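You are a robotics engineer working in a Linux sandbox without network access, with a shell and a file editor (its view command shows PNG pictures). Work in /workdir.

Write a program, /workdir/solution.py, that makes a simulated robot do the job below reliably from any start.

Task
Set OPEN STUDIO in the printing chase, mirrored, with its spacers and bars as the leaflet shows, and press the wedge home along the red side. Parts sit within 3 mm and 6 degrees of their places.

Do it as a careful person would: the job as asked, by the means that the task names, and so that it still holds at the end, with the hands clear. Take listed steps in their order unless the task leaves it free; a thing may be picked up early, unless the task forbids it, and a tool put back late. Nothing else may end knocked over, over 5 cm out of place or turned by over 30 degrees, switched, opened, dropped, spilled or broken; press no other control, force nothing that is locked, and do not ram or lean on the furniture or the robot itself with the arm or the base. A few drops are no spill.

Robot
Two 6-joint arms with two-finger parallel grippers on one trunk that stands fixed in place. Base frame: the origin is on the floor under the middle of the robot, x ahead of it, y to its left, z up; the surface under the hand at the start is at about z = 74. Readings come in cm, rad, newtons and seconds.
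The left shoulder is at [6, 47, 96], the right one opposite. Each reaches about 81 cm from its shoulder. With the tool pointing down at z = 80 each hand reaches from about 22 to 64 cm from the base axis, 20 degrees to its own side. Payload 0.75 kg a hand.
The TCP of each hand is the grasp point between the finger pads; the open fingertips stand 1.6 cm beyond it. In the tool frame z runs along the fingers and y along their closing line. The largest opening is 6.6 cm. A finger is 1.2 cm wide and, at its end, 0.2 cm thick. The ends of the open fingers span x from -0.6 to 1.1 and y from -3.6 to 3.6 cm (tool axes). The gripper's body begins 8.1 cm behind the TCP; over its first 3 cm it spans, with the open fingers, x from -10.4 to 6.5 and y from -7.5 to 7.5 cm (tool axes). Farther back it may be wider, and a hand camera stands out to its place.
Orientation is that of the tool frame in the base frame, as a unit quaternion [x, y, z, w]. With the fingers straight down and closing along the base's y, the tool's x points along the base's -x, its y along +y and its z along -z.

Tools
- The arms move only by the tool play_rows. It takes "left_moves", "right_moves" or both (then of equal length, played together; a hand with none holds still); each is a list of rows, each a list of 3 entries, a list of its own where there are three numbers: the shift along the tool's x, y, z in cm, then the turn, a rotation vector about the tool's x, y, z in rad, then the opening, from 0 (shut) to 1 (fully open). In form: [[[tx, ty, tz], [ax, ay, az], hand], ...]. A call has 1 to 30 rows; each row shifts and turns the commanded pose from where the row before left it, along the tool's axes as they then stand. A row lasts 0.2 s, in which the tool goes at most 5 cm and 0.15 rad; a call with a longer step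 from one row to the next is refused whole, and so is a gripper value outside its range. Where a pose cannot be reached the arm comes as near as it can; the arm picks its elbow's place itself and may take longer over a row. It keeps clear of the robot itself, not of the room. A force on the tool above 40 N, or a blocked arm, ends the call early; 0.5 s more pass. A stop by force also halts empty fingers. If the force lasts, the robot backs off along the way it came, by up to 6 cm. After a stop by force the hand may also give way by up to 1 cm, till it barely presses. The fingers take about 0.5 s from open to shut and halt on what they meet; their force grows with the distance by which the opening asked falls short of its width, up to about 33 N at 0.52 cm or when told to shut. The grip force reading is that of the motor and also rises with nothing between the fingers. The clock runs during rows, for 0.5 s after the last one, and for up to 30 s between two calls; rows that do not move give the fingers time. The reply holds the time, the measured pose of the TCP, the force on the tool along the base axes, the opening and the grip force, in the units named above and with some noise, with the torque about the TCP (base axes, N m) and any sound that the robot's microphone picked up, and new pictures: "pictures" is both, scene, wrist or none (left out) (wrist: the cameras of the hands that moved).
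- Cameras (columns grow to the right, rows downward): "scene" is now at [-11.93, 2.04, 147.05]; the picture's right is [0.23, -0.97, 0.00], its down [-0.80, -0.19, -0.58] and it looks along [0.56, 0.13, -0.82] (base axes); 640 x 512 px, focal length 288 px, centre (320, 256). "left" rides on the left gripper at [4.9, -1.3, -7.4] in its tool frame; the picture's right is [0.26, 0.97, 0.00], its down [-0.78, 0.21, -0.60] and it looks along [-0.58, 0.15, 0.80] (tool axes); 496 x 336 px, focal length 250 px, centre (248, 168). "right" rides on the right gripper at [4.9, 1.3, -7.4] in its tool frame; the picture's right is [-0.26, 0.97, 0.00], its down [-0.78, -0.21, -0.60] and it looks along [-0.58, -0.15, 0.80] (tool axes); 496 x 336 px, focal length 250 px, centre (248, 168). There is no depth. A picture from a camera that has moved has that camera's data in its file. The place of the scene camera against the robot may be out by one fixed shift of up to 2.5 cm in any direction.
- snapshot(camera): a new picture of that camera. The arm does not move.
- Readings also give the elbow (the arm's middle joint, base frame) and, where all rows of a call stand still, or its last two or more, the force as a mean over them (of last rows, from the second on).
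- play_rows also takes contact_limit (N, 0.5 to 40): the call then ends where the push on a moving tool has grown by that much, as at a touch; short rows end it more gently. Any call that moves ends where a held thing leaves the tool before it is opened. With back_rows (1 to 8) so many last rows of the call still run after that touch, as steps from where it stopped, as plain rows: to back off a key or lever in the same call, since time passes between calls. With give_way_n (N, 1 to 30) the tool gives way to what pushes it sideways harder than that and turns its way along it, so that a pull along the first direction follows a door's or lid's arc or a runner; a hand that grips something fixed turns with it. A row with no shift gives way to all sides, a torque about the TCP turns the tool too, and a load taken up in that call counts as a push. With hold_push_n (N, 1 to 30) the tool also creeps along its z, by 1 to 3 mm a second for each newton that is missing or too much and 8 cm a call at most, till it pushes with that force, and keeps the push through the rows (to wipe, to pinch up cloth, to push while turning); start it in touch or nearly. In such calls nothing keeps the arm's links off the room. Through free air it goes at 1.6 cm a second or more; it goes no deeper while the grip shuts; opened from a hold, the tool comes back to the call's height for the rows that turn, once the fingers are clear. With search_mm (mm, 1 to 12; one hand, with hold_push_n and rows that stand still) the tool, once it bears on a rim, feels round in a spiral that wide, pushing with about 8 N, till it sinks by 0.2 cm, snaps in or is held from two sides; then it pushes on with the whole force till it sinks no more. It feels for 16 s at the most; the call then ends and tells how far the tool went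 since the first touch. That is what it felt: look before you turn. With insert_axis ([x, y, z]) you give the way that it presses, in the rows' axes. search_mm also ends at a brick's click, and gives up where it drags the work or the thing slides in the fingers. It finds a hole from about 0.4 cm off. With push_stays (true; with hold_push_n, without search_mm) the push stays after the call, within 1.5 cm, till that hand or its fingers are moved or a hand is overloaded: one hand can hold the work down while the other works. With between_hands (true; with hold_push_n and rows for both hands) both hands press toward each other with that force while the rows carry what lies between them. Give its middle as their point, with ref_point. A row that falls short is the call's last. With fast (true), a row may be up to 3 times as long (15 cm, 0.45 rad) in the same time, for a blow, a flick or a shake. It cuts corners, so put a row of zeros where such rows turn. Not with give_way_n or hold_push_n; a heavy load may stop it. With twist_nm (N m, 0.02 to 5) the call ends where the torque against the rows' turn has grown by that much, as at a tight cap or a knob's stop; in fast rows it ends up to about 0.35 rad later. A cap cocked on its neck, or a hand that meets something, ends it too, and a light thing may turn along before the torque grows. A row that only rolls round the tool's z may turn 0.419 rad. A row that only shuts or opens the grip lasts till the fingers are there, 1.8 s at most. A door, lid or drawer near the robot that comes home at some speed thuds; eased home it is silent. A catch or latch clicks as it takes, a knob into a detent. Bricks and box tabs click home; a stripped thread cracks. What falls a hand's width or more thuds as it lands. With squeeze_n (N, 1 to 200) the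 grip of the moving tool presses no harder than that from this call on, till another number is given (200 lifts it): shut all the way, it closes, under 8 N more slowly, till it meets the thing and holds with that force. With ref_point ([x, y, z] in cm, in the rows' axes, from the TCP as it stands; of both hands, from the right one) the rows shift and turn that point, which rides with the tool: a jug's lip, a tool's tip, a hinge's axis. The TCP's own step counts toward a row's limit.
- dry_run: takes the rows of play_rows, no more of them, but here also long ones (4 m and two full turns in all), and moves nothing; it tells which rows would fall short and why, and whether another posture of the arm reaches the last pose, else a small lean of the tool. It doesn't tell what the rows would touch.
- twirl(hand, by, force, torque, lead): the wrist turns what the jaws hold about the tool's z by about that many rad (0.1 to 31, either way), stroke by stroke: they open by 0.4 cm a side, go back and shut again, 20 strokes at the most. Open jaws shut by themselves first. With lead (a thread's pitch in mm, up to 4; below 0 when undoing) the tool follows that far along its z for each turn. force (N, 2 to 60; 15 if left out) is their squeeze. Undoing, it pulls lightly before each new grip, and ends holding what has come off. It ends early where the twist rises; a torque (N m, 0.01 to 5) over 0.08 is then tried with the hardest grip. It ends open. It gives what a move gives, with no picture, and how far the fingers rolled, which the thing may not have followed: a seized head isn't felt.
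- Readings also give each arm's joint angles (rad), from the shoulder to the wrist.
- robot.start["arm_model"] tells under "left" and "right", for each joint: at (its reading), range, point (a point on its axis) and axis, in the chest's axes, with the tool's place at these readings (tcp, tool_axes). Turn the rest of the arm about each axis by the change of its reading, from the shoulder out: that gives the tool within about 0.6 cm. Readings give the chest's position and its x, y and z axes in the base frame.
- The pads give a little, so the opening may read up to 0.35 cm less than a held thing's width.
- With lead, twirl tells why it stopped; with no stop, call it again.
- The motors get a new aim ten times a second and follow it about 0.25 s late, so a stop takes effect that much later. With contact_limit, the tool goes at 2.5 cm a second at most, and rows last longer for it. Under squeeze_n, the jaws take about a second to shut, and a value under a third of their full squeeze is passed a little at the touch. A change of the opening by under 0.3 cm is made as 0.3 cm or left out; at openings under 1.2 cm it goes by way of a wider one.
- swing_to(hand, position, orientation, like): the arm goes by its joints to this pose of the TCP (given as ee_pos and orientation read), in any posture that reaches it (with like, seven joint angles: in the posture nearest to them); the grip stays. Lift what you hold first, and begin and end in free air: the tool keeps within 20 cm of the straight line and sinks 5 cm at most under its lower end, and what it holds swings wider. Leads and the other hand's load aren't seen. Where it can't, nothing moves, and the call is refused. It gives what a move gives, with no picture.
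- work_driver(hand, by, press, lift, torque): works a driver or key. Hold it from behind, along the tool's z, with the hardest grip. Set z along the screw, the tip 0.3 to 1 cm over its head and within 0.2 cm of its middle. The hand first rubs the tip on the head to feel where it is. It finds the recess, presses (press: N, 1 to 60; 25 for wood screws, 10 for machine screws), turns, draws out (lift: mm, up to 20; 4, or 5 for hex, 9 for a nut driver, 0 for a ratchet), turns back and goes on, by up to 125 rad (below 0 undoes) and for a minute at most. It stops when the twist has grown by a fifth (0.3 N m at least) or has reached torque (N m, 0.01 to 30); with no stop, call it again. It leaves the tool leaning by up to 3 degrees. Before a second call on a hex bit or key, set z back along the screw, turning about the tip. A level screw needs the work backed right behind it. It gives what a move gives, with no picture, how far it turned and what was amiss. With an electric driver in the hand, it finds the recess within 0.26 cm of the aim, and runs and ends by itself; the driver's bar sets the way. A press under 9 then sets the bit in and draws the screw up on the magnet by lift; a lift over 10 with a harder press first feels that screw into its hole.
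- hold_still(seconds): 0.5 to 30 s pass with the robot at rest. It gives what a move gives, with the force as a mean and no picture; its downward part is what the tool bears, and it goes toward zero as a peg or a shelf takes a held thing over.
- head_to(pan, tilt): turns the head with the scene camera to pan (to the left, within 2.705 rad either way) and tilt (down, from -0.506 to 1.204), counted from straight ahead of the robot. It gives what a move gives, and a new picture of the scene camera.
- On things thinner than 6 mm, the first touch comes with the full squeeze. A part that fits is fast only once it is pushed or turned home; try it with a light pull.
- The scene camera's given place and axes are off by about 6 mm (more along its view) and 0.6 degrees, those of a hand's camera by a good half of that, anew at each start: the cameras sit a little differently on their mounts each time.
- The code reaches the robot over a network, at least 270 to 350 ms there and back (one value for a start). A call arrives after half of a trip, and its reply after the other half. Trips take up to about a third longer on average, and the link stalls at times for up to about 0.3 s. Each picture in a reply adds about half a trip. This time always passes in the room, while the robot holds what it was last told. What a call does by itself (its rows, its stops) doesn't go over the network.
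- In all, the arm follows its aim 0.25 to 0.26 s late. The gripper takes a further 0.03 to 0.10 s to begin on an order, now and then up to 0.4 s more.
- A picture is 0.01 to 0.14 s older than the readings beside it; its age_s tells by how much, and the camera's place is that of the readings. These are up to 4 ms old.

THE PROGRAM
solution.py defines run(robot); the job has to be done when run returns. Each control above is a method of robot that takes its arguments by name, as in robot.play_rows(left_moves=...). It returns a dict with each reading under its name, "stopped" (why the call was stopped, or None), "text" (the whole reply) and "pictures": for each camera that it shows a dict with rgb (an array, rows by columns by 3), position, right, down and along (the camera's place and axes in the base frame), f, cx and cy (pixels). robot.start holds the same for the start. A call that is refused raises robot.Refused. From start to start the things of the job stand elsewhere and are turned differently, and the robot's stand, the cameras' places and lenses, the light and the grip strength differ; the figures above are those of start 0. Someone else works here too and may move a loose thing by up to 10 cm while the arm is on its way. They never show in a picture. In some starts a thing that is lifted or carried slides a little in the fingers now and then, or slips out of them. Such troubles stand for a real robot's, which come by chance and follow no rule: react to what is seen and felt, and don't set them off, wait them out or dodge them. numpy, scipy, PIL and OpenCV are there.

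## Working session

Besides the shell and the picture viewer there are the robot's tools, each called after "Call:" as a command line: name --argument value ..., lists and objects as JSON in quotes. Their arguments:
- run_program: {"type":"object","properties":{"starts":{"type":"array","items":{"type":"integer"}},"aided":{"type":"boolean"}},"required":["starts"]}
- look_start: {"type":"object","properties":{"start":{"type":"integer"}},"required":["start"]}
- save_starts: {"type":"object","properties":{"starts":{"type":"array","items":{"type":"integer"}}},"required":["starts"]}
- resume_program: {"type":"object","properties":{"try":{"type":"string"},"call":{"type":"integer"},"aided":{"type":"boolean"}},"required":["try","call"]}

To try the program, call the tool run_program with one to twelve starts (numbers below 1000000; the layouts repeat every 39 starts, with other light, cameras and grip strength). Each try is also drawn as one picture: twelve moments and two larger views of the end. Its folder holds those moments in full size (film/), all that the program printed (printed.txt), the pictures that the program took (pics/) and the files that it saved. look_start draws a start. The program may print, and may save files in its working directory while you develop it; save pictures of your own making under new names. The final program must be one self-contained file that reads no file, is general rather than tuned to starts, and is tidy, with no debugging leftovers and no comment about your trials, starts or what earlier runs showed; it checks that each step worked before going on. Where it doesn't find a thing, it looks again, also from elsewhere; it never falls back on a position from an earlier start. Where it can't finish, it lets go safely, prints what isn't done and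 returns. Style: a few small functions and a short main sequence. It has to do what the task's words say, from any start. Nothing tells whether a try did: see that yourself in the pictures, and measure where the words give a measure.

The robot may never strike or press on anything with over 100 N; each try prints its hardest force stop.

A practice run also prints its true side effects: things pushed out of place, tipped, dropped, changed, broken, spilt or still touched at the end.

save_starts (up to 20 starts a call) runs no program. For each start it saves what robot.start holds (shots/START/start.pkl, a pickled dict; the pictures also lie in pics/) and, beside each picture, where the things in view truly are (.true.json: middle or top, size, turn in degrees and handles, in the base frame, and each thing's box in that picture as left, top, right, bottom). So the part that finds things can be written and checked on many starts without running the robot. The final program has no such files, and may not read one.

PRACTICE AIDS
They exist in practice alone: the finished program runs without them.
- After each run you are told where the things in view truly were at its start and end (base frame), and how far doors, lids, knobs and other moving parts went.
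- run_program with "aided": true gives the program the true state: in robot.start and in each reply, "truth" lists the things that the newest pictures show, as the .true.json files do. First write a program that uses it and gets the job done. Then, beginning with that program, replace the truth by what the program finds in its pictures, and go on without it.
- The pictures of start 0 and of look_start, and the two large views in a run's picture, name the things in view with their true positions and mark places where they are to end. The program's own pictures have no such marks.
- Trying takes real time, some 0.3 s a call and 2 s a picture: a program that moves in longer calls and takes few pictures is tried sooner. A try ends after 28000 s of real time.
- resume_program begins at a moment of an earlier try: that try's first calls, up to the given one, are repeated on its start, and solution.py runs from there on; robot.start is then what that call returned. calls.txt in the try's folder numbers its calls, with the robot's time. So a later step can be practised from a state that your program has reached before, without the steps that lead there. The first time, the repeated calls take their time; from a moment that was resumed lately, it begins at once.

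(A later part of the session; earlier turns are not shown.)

```bash
cd /workdir && cat src/p5_hand.py
```

```text
# ---------------------------------------------------------------- a hand: soft joints, a camera and a gripper

BIAS = rad([0, 0.53, 0, 0, 0, 0])                       # command less reading of each joint at rest
SAG = rad([0, 1.5, 0.87, 0.83, 0.6, 0])                 # how that grows with the joint's load
FRICTION = rad([0.25, 0.25, 0.48, 0.15, 0.14, 0.35])    # and how much more it is in the way that the joint moved
LOAD_FRICTION = rad([0, 0.53, 0, 0, 0, 0])
STIFFNESS = np.array([68, 110, 150, 60, 130, 20]) * 100  # N cm a rad
ROBOT_BODY = Shape((1, 1, 1), "dark", boxes=[((-30, -70, 0), (18.5, 70, 84.7)), ((-9, 35, 0), (13.5, 59, 103)),
                                             ((-9, -59, 0), (13.5, -35, 103))])


class Hand:
    def __init__(self, robot, world, name):
        self.robot, self.world, self.name, self.side = robot, world, name, SIDES[name]
        self.cells = slice(0, 28) if name == "left" else slice(28, 56)
        self.read(robot.start)
        self.bias, self.last_view, self.opening = BIAS, self.q, OPENING
        self.command = self.q + self.lag(self.q, 0)
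        self.mounts, self.wood = [], None
        self.mount = (shift(4.85, 1.285 * self.side, -7.385) @ turn(Z, rad(-165.18 * self.side))
                      @ turn(Y, rad(36.63)) @ turn(Z, -np.pi / 2))
        self.nominal_mount = self.mount
        self.held = self.grasp = None       # the thing in the fingers and its pose in the hand's frame
        self.held_width, self.out = 0, True     # out: not parked
        self.oriented = False               # whether its camera has seen the chase

    def read(self, reply):
        self.q, self.width = np.delete(reply[self.name + "_joint angles"], 2), reply[self.name + "_width"]
        self.reply = reply
        self.world.snapped |= "snap" in reply.get("heard", "") or "click" in reply.get("heard", "")
        note("!heard" if "heard" in reply else "", reply.get("heard"))

    # The true pose differs from the read one by joint offsets, sag, and twists at the base and the tool.

    def error_frames(self):
        errors = self.world.errors[self.cells]
        base = nudged(shift(shoulder(self.side)), errors[10:16]) @ shift(-shoulder(self.side))
        return base, nudged(np.eye(4), errors[16:22] + errors[22:])

    def loads(self, q):
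        frames = joint_frames(self.side, q)
        moments = [np.cross(frames[j][..., :3, :3] @ joint_axes(self.side)[j],
                            frames[-1][..., :3, 3] - frames[j][..., :3, 3])[..., 2] for j in range(1, 5)]
        return np.stack(moments, -1) / 50

    def joint_errors(self, q):
        errors = self.world.errors[self.cells]
        return errors[:6] + (self.loads(q) * errors[6:10]) @ np.eye(6)[1:5]

    def pose_at(self, q):
        base, tool = self.error_frames()
        return base @ forward(self.side, q + self.joint_errors(q)) @ tool

    def joints_for(self, pose):
        base, tool = self.error_frames()
        q = inverse(self.side, inv(base) @ pose @ inv(tool))
        return q - self.joint_errors(q - self.joint_errors(q))

    def error_slopes(self):
        pose, joints = self.pose, jacobian(self.side, self.q + self.joint_errors(self.q))
        axes = np.kron(np.eye(2), pose[:3, :3])
        return np.c_[joints, joints[:, 1:5] * self.loads(self.q), lever(pose[:3, 3] - shoulder(self.side)), axes, axes]

    @property
    def pose(self):
        return self.pose_at(self.q)

    @property
    def other(self):
        return self.world.hands[self.name == "left"]

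    def reaches(self, poses):
        return within_range(self.joints_for(poses))

    # Moving

    def lag(self, q, ways):
        """How far the joints stay behind their command when they come to q in the given ways (+1 or -1)."""
        loads = self.loads(q) @ np.eye(6)[1:5]
        return self.bias + loads * SAG + ways * (FRICTION + np.abs(loads) * LOAD_FRICTION)

    def play(self, commands, **options):
        """Send joint commands as rows of tool steps; False if the robot ended the call early."""
        stations = [self.command]
        for command in commands:
            stations += list(np.linspace(stations[-1], command, int(np.abs(command - stations[-1]).sum() / 0.135) + 2)[1:])
        stations = np.array(stations)
        poses = forward(self.side, stations)
        steps = [twist_between(np.eye(4), inv(a) @ b) for a, b in zip(poses, poses[1:])]
        rows = [[step[:3].tolist(), step[3:].tolist(), self.opening / OPENING] for step in steps]
        for first in range(0, len(rows), 30):
            self.read(self.robot.play_rows(**{self.name + "_moves": rows[first:first + 30]}, **options))
            if self.held:
                self.held.pose = self.pose @ self.grasp
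            unreached = re.search(r"out of reach.*?row (\d+)", self.reply["text"])
            if unreached or self.reply["stopped"]:
                note("!cut short", self.reply["stopped"], [(k, v) for k, v in self.reply.items() if "reach" in k])
                self.command = self.q if self.reply["stopped"] else stations[first + int(unreached[1]) - 1]
                return False
        self.command = commands[-1]
        return True

    def drive(self, path, learn=True, friction=1):
        """Take the joints through a path, commanding ahead by their lag and learning from the miss."""
        ways = np.sign(np.round(np.diff(np.vstack([self.q, path]), axis=0), 6))
        leads = self.lag(path, ways * friction)
        commands = np.vstack([self.q + leads[0], path + leads])
        gap = int(np.abs(commands[0] - self.command).sum() / 0.07) + 1
        if not self.play(np.vstack([np.linspace(self.command, commands[0], gap + 1)[1:], commands[1:]])):
            raise Trouble(f"the {self.name} arm was stopped: {self.reply['stopped'] or 'out of reach'}")
        if learn:
            self.bias = self.bias + 0.25 * np.clip(path[-1] - self.q, -0.012, 0.012) * np.abs(ways[-1])

    def line(self, target, stride=0.7, learn=True):
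        """Move the hand straight to a nearby pose."""
        start = self.pose
        twist = twist_between(start, target)
        count = int(max(norm(twist[:3]) / stride, norm(twist[3:]) / 0.05)) + 1
        path = self.joints_for(nudged(start, np.linspace(0, 1, count + 1)[1:, None] * twist))
        if not within_range(path, 0.04).all():
            raise Trouble(f"the {self.name} arm cannot reach along its way")
        self.drive(path, learn)

    def settle(self, target, tolerance=0.1):
        """Go to a pose, then trim it with as few joints as will do, since each one that moves adds scatter."""
        scale, error, friction = np.array([1, 1, 1, 5, 5, 5]), np.zeros(6), 1
        self.line(target)
        for _ in range(5):
            before, error = error, twist_between(self.pose, target) * scale
            friction *= 0.5 if error @ before < 0 else 1        # an overshoot shows that there is less
            if norm(error[:3]) > 1.1 or (norm(error[:3]) < tolerance and norm(error[3:]) < 2 * tolerance):
                break
            slopes = self.error_slopes()[:, :6] * scale[:, None] * grid(*[(0, 1)] * 6)[1:, None]
            steps = np.linalg.pinv(slopes) @ error
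            costs = norm((slopes @ steps[..., None])[..., 0] - error, axis=1) ** 2 + (slopes ** 2).sum((1, 2)) * 4e-6
            self.drive(self.q + steps[costs.argmin()][None], friction=friction)
        note("settled", norm(self.pose[:3, 3] - target[:3, 3]))
        if norm(self.pose[:3, 3] - target[:3, 3]) > 0.35:
            raise Trouble(f"the {self.name} hand has met something")

    def shove(self, target):
        """Go on to a pose against friction, in steps, commanding ahead by what the joints give under the force."""
        start, way, force = self.pose, twist_between(self.pose, target), 0
        ahead = way[:3] / norm(way[:3])
        for share in (*np.linspace(0, 1, int(norm(way[:3]) / 2) + 2)[1:], 1, 1):
            goal = nudged(start, way * share)
            q = self.joints_for(goal)
            command = q + self.lag(q, 0) + force * ahead @ jacobian(self.side, q)[:3] / STIFFNESS
            moved = self.play(np.linspace(self.command, command, 5)[1:])
            short = (goal - self.pose)[:3, 3] @ ahead
            force = np.clip(force + 2.5 * short, 0, 24)
            note("shove", short, force, (goal - self.pose)[:3, 3], self.reply[self.name + "_wrist_force"])
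            if not moved or short > 3.5 or (share == 1 and short < 0.5):
                break

    def ease(self, offset):
        """Take the force off what the hand presses on, by a step too short to carry anything away."""
        self.drive(self.joints_for(shift(offset) @ self.pose)[None], learn=False, friction=0.8)

    def set_opening(self, opening, **options):
        before, self.opening = self.opening, float(np.clip(opening, 0, OPENING))
        if self.opening != before:
            self.play(np.array([self.command] * 2), **options)

    def rise(self, height, way=Z):
        """Back off by up to this much, as far as the arm reaches."""
        for target in shift(np.outer(np.linspace(height, 0.5, 4), way)) @ self.pose:
            if within_range(self.joints_for(target), 0.03):
                return self.line(target, stride=1.2, learn=False)

    # Holding

    def take(self, thing, width, squeeze=200):
        """Shut the fingers on a thing, which lines itself up between them."""
        opening, tips = self.opening, shift(TIP_MIDDLE, 0, TIP)
        self.set_opening(0, squeeze_n=squeeze)
        note("take", thing, width, self.width, inv(self.pose) @ thing.pose)
        if not -0.55 < self.width - width < 0.3:
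            self.set_opening(opening)
            thing.misses += 1
            raise Trouble(f"the fingers missed the {thing.kind}")
        grasp = inv(self.pose) @ thing.pose
        across = grasp[:3, np.abs(grasp[1, :3]).argmax()]
        self.grasp = tips @ turn(np.cross(across * np.sign(across[1]), Y)) @ inv(tips) @ grasp
        self.grasp[1, 3] = 0
        self.held, self.held_width, thing.held, thing.placed = thing, self.width, True, False

    def release(self, more):
        """Open the fingers by so much more than the held thing's width."""
        thing, self.held = self.held, None
        self.set_opening(self.held_width + 0.2 + more)
        thing.held = self.other.held is thing
        if not thing.held:
            pose = levelled(thing.pose)
            pose[2, 3] = self.world.ground(thing.position) + thing.shape.height(pose)
            self.world.reset(thing, pose, TUMBLED * 0.6)

    def fit_load(self, picture, deviations):
        """The likeliest pose of the held thing, if it may have moved by so much about the fingertips."""
        pose, arm = self.pose @ self.grasp, self.grasp[:3, 3] - (TIP_MIDDLE, 0, TIP)
        root = np.kron(np.eye(2), self.pose[:3, :3]) @ lever(arm) * deviations
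        starts = nudged(pose, grid(np.linspace(-1.5, 1.5, 7), (0,), (0,), (0,), (-1.5, 0, 1.5), (0,)) @ root.T)
        matches = [fit(picture, self.held.shape, pose, root @ root.T, search=start is None, start=start)
                   for start in (None, *starts)]
        return max(matches, key=lambda match: match.score - 0.004 * norm(inv(root) @ twist_between(pose, match.pose)) ** 2)

    def inspect_load(self, picture):
        """Measure how the held thing sits in the fingers; False if it does not show there."""
        match = self.fit_load(picture, (0.1, 0.04, 0.08, 0.015, 0.01, 0.02))
        if match.score < 0.8:
            slipped = self.fit_load(picture, (0.45, 0.04, 0.45, 0.05, 0.15, 0.03))
            match = slipped if slipped.score > match.score + 0.15 * (match.score > 0.68) else match
        note("load", self.held, match, twist_between(self.grasp, inv(self.pose) @ match.pose))
        if match.score > 0.68:
            self.grasp, self.held.pose = inv(self.pose) @ match.pose, match.pose
        return match.score > 0.68

    # Keeping clear

    def balls(self, width, load=None):
        """The hand's balls, with points on the edges of a load (shape, pose in the hand)."""
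        if load is None:
            return hand_balls(width)
        shape, grasp = load
        points = grid(*[np.linspace(-half, half, int(half * 1.6) + 2) for half in shape.half])
        return np.vstack([hand_balls(width), np.c_[apply(grasp, points), np.zeros(len(points))]])

    def clearance(self, poses, balls, without=()):
        """Least gap to the things, the table and the robot at each of the poses; the body counts as wider."""
        points = apply(poses, balls[:, :3])
        low, high = points.min((0, 1)) - 6, points.max((0, 1)) + 6
        near = [(shape, pose) for shape, pose in self.world.placed(self.held, *without)
                if ((pose[:3, 3] + shape.radius > low) & (pose[:3, 3] - shape.radius < high)).all()]
        if self.other.held and self.other.held not in without:
            near.append((HAND, self.other.pose))
        gaps = Solids(near + [(ROBOT_BODY, UPRIGHT)]).distance(points.reshape(-1, 3)).reshape(points.shape[:2])
        return (np.minimum(gaps, points[..., 2] - TABLE) - balls[:, 3] - 0.3 * (balls[:, 3] > 0)).min(1)

    def joint_path(self, stations, stride):
        path = []
        for a, b in zip(stations, stations[1:]):
            travel = norm(np.diff(forward(self.side, np.linspace(a, b, 5))[:, :3, 3], axis=0), axis=1).max() * 4
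            path += list(np.linspace(a, b, int(max(travel / stride, np.abs(b - a).sum() / 0.13)) + 2)[1:])

    def travel(self, target):
        """Go to a pose by a way that is clear, staying as low as the things on the table allow."""
        balls = self.balls(round(max(self.width, self.opening), 1), self.held and (self.held.shape, self.grasp))
        ends, goal = np.array([self.pose, target]), self.joints_for(target)
        margins = np.minimum(self.clearance(ends, balls) - 0.15, 1.0)
        detours = grid((0, -4, -9, -15), (0, -6, 6), (0, 1.5, 3.5, 7, 12))
        for detour in sorted(detours, key=lambda detour: norm(detour * (1.5, 1.6, 1))):
            stations = [self.q, *self.joints_for(shift(detour) @ ends)[:2 * detour.any()], goal]
            if not within_range(np.array(stations[1:]), 0.04).all():
                continue
            path = self.joint_path(stations, 2.2 if self.held else 3.2)
            poses = self.pose_at(path)
            needed = np.minimum(margins + 0.25 * norm(poses[:, None, :3, 3] - ends[:, :3, 3], axis=2), 1).min(1)
            if (self.clearance(poses, balls) > needed).all():
                return self.fly(path)
        raise NoWay(f"the {self.name} arm finds no clear way")

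    def fly(self, path):
        """Drive through free air, where a wide miss means that the robot's command is not what it is taken for."""
        bias = self.bias
        self.drive(path)
        if norm(self.pose[:3, 3] - self.pose_at(path[-1])[:3, 3]) > 0.9:
            note("!resync", self.q - path[-1])
            self.command, self.bias = self.command + self.q - path[-1], bias
            self.drive(self.joint_path([self.q, path[-1]], 1))

    def park(self):
        if self.out:
            self.travel(shift(29, -41 * self.side, 98) @ DOWN)
            self.out = False

    def make_way(self):
        """Get the other hand out of this one's way."""
        self.other.park()
        self.out = True

    # Seeing

    def calibrate(self, data):
        """Find where the camera sits from the open fingertips in its picture, and the table's colour."""
        picture, about_eye = Picture(data, self.nominal_mount), lever(-self.nominal_mount[:3, 3])
        spread = about_eye @ np.diag([0.3, 0.3, 0.45, 0.003, 0.003, 0.003]) ** 2 @ about_eye.T
        match = fit(picture, FINGERTIPS, UPRIGHT, spread)
        if match.score > 0.8:
            self.mounts.append(twist_between(self.nominal_mount, inv(match.pose) @ self.nominal_mount))
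            self.mount = nudged(self.nominal_mount, np.median(self.mounts, 0))
        if self.wood is None:
            red, green, blue = np.moveaxis(picture.log, -1, 0)
            warm = (red - blue > 0.3) & (red - green < 0.45) & (red > np.median(red))
            self.wood = np.median(picture.log[warm], 0) if warm.mean() > 0.05 else None

    def see(self):
        """Take a picture and bring the known things up to date with it."""
        self.read(self.robot.play_rows(**{self.name + "_moves": [[[0, 0, 0], [0, 0, 0], self.opening / OPENING]]},
                                       pictures="wrist"))
        data = self.reply["pictures"][self.name]
        return self.study(data)

    def study(self, data):
        if self.width > OPENING - 0.1 and len(self.mounts) < 3:
            self.calibrate(data)
        self.world.drift(self, norm(self.q - self.last_view))
        self.last_view, picture = self.q, Picture(data, self.pose @ self.mount)
        picture.mask_fingers(self.pose, self.width)
        picture.sort_colours(np.log([200, 160, 110]) if self.wood is None else self.wood)
        self.world.count += 1
        if self.held and self.inspect_load(picture):
            self.held.seen = self.world.count
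        self.world.observe(self, picture)
        return picture

    def aim(self, point, distance, bearing):
        """A clear pose from which the camera sees a point, as nearly from the given direction as it can."""
        outward = np.cross(point - shoulder(self.side), Z)
        outward /= norm(outward)
        yaw, lean, roll = rad(grid(range(0, 360, 20), (-15, 0, 15, 30, 45), (-20, 0, 20))).T
        poses = turn(outward, lean) @ turn(np.cross(outward, Z), roll) @ turn(Z, yaw) @ DOWN
        sights = (poses @ self.mount)[:, :3, :3] @ (0, -0.22, 0.975)
        poses[:, :3, 3] = point - distance * sights - apply(poses, self.mount[:3, 3])
        joints, balls, solids = self.joints_for(poses), hand_balls(OPENING), Solids(
            [(thing.shape, thing.pose) for thing in self.world.all("leaflet")])
        costs = norm(sights + bearing / norm(bearing), axis=1) + 0.08 * norm(joints - self.q, axis=1)
        for k in np.argsort(costs):
            if (within_range(joints[k]) and self.clearance(poses[k][None], balls)[0] > 2
                    and not solids.hide(point - distance * sights[k], point[None])[0]):
                return poses[k]
        return None
```

```bash
cd /workdir && cat src/p7_plan.py
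```

```text
# ---------------------------------------------------------------- planning grips and moves

GRIP_DEPTH = {"spacer": 0.6, "bar": 0.6, "wedge": 0.9}      # of the fingertips under the top; letters: 0.85
HOVER = 3.5                                                 # height over a grip from which a hand looks at it
NEVER = 1000                                                # the cost of what cannot be done


@dataclass
class Move:
    hand: Hand
    grip: np.ndarray        # pose of the hand in the thing's frame
    width: float
    opening: float
    target: np.ndarray      # where the thing is let go
    cost: float


def upright_frame(pose, closing):
    """Axes of a thing renamed so that z points up and y is its given closing axis."""
    up = np.abs(pose[2, :3]).argmax()
    frame, y, z = np.eye(4), np.eye(3)[closing], np.eye(3)[up] * np.sign(pose[2, up])
    frame[:3, :3] = np.c_[np.cross(y, z), y, z]
    return frame


def grip_choices(kind, pose, square=False, shallow=False):
    """Poses of the hand in the frame of a thing that lies as given, with the width and cost of each.

    Square grips close exactly along the thing's y and lean little; the others also serve at the edge of reach.
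    """
    shape, choices = SHAPES[kind], []
    for closing in (1,) if square else range(3):
        if closing == np.abs(pose[2, :3]).argmax() or shape.half[closing] > 2:
            continue
        frame = upright_frame(pose, closing)
        length, width, top = shape.half @ np.abs(frame[:3, :3])
        offsets = np.linspace(-1, 1, 5) * 4.5 if length > 4 else np.linspace(-1, 1, 3) * max(length - 0.7, 0.2)
        pitches, rolls, skews = range(-8, 9), np.arctan(np.linspace(-0.33, 0.33, 5) / width), (-0.25, 0, 0.25)
        leans = (range(-4, 5), (0,), (0,)) if square else (pitches, rolls, skews)
        offset, pitch, roll, skew, flip, rise = grid(offsets, *leans, (0, np.pi), (0, 0.3, 0.45)[:1 + 2 * shallow]).T
        tips = shift(np.outer(offset, X) + np.outer(max(top - GRIP_DEPTH.get(kind, 0.85), 0.7 - top) + rise, Z))
        tools = turn(Z, skew) @ turn(Y, pitch * rad(7.5)) @ turn(X, roll) @ turn(Z, flip) @ DOWN
        costs = 0.05 * pitch ** 2 + 12 * np.abs(roll) * width + 10 * np.abs(skew) + 0.6 * np.abs(offset) / offsets[-1]
        choices.append((frame @ tips @ tools @ FROM_TIPS, np.full(len(costs), 2 * width), costs + 4 * rise))
    return [np.concatenate(column) for column in zip(*choices)]


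def reach_cost(hand, poses):
    """Nothing for poses well within an arm's reach, more near its limits, and NEVER beyond them or at the trunk."""
    joints = hand.joints_for(poses)
    slack = np.minimum(joints - JOINT_MIN, JOINT_MAX - joints).min(-1)
    at_trunk = norm(np.maximum(apply(poses, HAND_CORNERS) - ROBOT_BODY.boxes[0, 1], 0), axis=-1).min(-1) < 2.4
    return np.where((slack > 0.02) & ~at_trunk, 1.5 * np.maximum(1 - slack / 0.25, 0), NEVER)


def approach(pose, grip, heights):
    """Poses of the hand at heights over a grip, along the thing's own upward axis."""
    return pose @ shift(np.outer(heights, upright_frame(pose, 0)[:3, 2])) @ grip


def way_in(hand, thing, grip, width):
    """The cost of how tightly the fingers pass to a grip, and the opening with which they do so best."""
    poses, ways = approach(thing.pose, grip, (0, 1, 2, HOVER)), []
    for opening in width + np.array([1.7, 1.1, 0.7]):
        ways.append((hand.clearance(poses, hand_balls(opening)).min(), opening))
        if not -0.5 < ways[-1][0] < 0.55:
            break
    gap, opening = max(ways)
    return 8 * max(0.6 - gap, 0) if gap > 0.15 else NEVER, opening


def lift_needed(hand, thing, pose, width):
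    """How far over its seat a thing must be let go for the fingers to clear the chase and what is in it."""
    lifts = np.arange(0.1, 1.0, 0.05)
    poses = shift(np.outer(lifts, Z)) @ pose
    clear = np.all([hand.clearance(poses, hand_balls(width + more), [thing]) > gap
                    for more, gap in ((0.3, 0.1), (0.7, 0.15))], 0)
    return lifts[clear.argmax()] if clear.any() else NEVER


def cheapest(world, thing, choices, ending, least=0):
    """The cheapest move by one of the grips; ending(hand, grip, width) gives the cost and place of its release."""
    grips, widths, costs = choices
    options = [(cost, hand, grip, width) for hand in world.hands if not hand.held
               for cost, grip, width in zip(costs + reach_cost(hand, thing.pose @ grips), grips, widths)]
    best = Move(None, None, 0, 0, None, NEVER)
    for cost, hand, grip, width in sorted(options, key=FIRST)[:1500]:
        if cost + least >= best.cost:
            break
        tightness, opening = way_in(hand, thing, grip, width)
        if cost + tightness + least < best.cost:
            release, target = ending(hand, grip, width)
            best = min(best, Move(hand, grip, width, opening, target, cost + tightness + release), key=BY_COST)
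    return best


def seats_for(kind, seat):
    return [target for target in seat @ SHAPES[kind].alike if target[2, 2] > 0.5]


def plan_seating(world, thing, seat):
    """The best single move that takes a thing to its seat in the chase."""
    def ending(hand, grip, width):
        cost, target = min(((2 * reach_cost(hand, target @ grip), target) for target in seats_for(thing.kind, seat)),
                           key=FIRST)
        return cost + (3 * lift_needed(hand, thing, target @ grip, width) if cost < NEVER else 0), target
    if not thing.upright:
        return Move(None, None, 0, 0, None, NEVER)
    return cheapest(world, thing, grip_choices(thing.kind, thing.pose, True, world.in_chase(thing)), ending)


def free_spots(world, thing, orientation):
    """Poses in which a thing can be put down on the bare table, well clear of the others and of the chase's way."""
    shape, home = thing.shape, world.home[:3, 3]
    places = grid(np.arange(max(home[0] - 22, 25), home[0] + 4, 3.5), home[1] + np.arange(-42, 43, 3.5), (TABLE,))
    poses = (shift(places + Z * shape.height(orientation))[:, None] @ turn(Z, rad(np.arange(0, 360, 45)))
             @ orientation).reshape(-1, 4, 4)
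    points = apply(poses, grid(np.linspace(-1, 1, 2 + int(shape.half[0])), (-1, 1), (-1, 1)) * shape.half)
    solids = Solids(world.placed(thing) + [(SHAPES["chase"], work_place(world))])
    gaps = np.array([solids.distance(outline * (1, 1, 0) + (TABLE + 0.4) * Z).min() for outline in points])
    return poses[(gaps > 2.8) & (points[..., 0].min(1) > home[0] - 24.5)]


def work_place(world):
    """Where the chase is filled: drawn toward the robot, so that the hands reach it upright."""
    return shift(-np.clip(world.home[0, 3] - 37, 0, 17) * X) @ world.home


def seating_costs(world, kind, poses, seat):
    """Cost of the move to its seat for a thing in each of these poses, going by reach alone."""
    poses = poses @ SHAPES[kind].alike[(poses[0] @ SHAPES[kind].alike)[:, 2, 2].argmax()]
    best = 40 - 15 * poses[:, 2, 2] + 0.2 * norm(poses[:, :2, 3] - seat[:2, 3], axis=1)
    for hand, target in itertools.product(world.hands, seats_for(kind, seat) * int(poses[0, 2, 2] > 0.9)):
        grips, _, costs = grip_choices(kind, poses[0], square=True)
        costs = costs + 2 * reach_cost(hand, target @ grips)
        for k in np.argsort(costs)[:6]:
            best = np.minimum(best, costs[k] + reach_cost(hand, poses @ grips[k]))
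    return best


def plan_staging(world, thing, seat):
    """The best move that puts a thing down where, and turned as, it is easier to take to its seat.

    A thing on its side is rolled nearly a quarter turn between a grip and a release that lean opposite ways.
    """
    level = shift(-thing.position) @ levelled(thing.pose)
    rolled = thing.shape.radius < 4 and not thing.upright
    spins = [0 * Z] + [axis for axis in np.r_[np.eye(3), -np.eye(3)] if rolled and abs(level[2, :3] @ axis) < 0.5]
    targets, later = [], []
    for spin in spins:
        spots = free_spots(world, thing, level @ turn(spin, np.pi / 2))
        targets += list(spots @ turn(spin, -0.2))
        later += list(seating_costs(world, thing.kind, spots, seat)) if len(spots) else []
    if not targets:
        raise Trouble("no free place on the table")
    targets = np.array(targets)
    targets[:, 2, 3] = TABLE + thing.shape.height(targets) + 0.1
    distances = norm(targets[:, :3, 3] - thing.position, axis=1)
    later = later + 0.03 * distances + 3 * thing.staged * (distances < 5)

    def ending(hand, grip, width):
        costs = np.where((targets @ grip)[:, 2, 2] < -0.62, later, NEVER)
        near = np.argsort(costs)[:300]
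        costs = costs[near] + reach_cost(hand, targets[near] @ grip)
        for k in np.argsort(costs)[:5]:
            poses = shift(np.outer((0, HOVER), Z)) @ targets[near[k]] @ grip
            if hand.clearance(poses, hand_balls(width + 1), [thing]).min() > 0.15:
                return costs[k], targets[near[k]]
        return NEVER, None
    choices = grip_choices(thing.kind, thing.pose, shallow=world.in_chase(thing))
    return cheapest(world, thing, choices, ending, later.min() + 0.5)


def plan_handover(world, wedge, seat):
    """The best move that holds a lying wedge out by one end, half raised, for the other hand to take by its top."""
    level = shift(-wedge.position) @ levelled(wedge.pose)
    raised = max(level @ turn(X, rad([-55, 55])), key=lambda pose: pose[2, 2])
    places = grid((28, 33, 38, 43), world.chase.position[1] + np.array([-26, -21, -16, 16, 21]), (TABLE + 4.5,))
    targets = (shift(places)[:, None] @ turn(Z, rad(np.arange(0, 360, 15))) @ raised).reshape(-1, 4, 4)
    takes, _, leans = grip_choices("wedge", UPRIGHT, square=True)
    later = {}
    for hand in world.hands:
        seating = np.min([reach_cost(hand, target @ takes) for target in seats_for("wedge", seat)], 0)
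        later[hand.other] = (leans + 2 * seating + reach_cost(hand, targets[:, None] @ takes)
                             + NEVER * (targets[:, 1, 2:3] * hand.side > -0.35))

    def ending(hand, grip, width):
        apart = (takes[:, 0, 3] - grip[0, 3]) * np.sign(grip[0, 3]) < -5.5
        apart &= (takes[:, 0, 2] - grip[0, 2]) * np.sign(grip[0, 3]) > -0.15
        costs = (later[hand][:, apart].min(1, initial=NEVER) + reach_cost(hand, targets @ grip)
                 + 0.03 * norm(targets[:, :3, 3] - wedge.position, axis=1))
        for k in np.argsort(costs)[:min(8, (costs < NEVER).sum())]:
            take = takes[apart][later[hand][k, apart].argmin()]
            if min(hand.clearance((targets[k] @ tool)[None], hand.balls(OPENING, (wedge.shape, inv(tool))), [wedge])[0]
                   for tool in (grip, take)) > 1:
                return costs[k], targets[k]
        return NEVER, None
    grips, widths, costs = grip_choices("wedge", wedge.pose)
    return cheapest(world, wedge, (grips, widths, costs + NEVER * (np.abs(grips[:, 0, 3]) < 3)), ending, 1.5)


def plan_push(world, path, opening, facing=UPRIGHT, steady=False, touched=None):
    """Cost, hand and its poses in the chase's frame, for the best way to take the fingertips along a path.

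    A steady hand keeps one lean all along.
    """
    inside, ways = [touched] if touched else [thing for thing in world.things if thing.placed] + [world.chase], []
    pitches = np.arange(-4, 5)
    for hand, flip in itertools.product(world.hands, (UPRIGHT, HALF_TURN)):
        choices = path[:, None] @ facing @ turn(Y, pitches * rad(7.5)) @ flip @ DOWN @ FROM_TIPS
        costs = reach_cost(hand, world.chase.pose @ choices) + 0.05 * pitches ** 2
        costs = np.maximum(costs, costs.max(0) * steady)
        poses = choices[np.arange(len(path)), costs.argmin(1)]
        blocked = hand.clearance(world.chase.pose @ poses, hand_balls(opening), inside).min() < 0.1
        ways.append((costs.min(1).max() - 0.5 * hand.out + NEVER * blocked, hand, poses))
    return min(ways, key=FIRST)


def roomier_place(world, thing):
    """The short shift that slides a thing most freely away from what is round it."""
    ways = [length * np.array([np.cos(angle), np.sin(angle), 0])
            for length in (1, 1.7, 2.5) for angle in heading(world.chase.pose) + rad(np.arange(0, 360, 22.5))]
    outline = apply(thing.pose, grid(*[np.linspace(-0.97, 0.97, 5)] * 3) * thing.shape.half)
    outline[:, 2], solids = outline[:, 2].min() + 1, Solids(world.placed(thing))

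    def room(way):
        gaps = [solids.distance(outline + share * way) for share in (0.3, 0.6, 1)]
        return np.minimum(gaps[-1], 1).mean() + 10 * np.minimum(gaps, 0).mean()
    return max(ways, key=room)


def layout():
    """Kind and pose in the chase of each part, in the order of setting: each row from the right."""
    parts, far = [], INNER[1]
    for row in (("spacer", *"OPEN", "spacer"), ("bar",), tuple("STUDIO"), ("bar",), ("wedge",)):
        right = INNER[0] - 0.15 * (len(row) == 1)
        for kind in row:
            half = SHAPES[kind].half
            parts.append((kind, shift(right - half[0], far - half[1], FLOOR + half[2])))
            right -= 2 * half[0]
        far -= 2 * half[1]
    return parts
```

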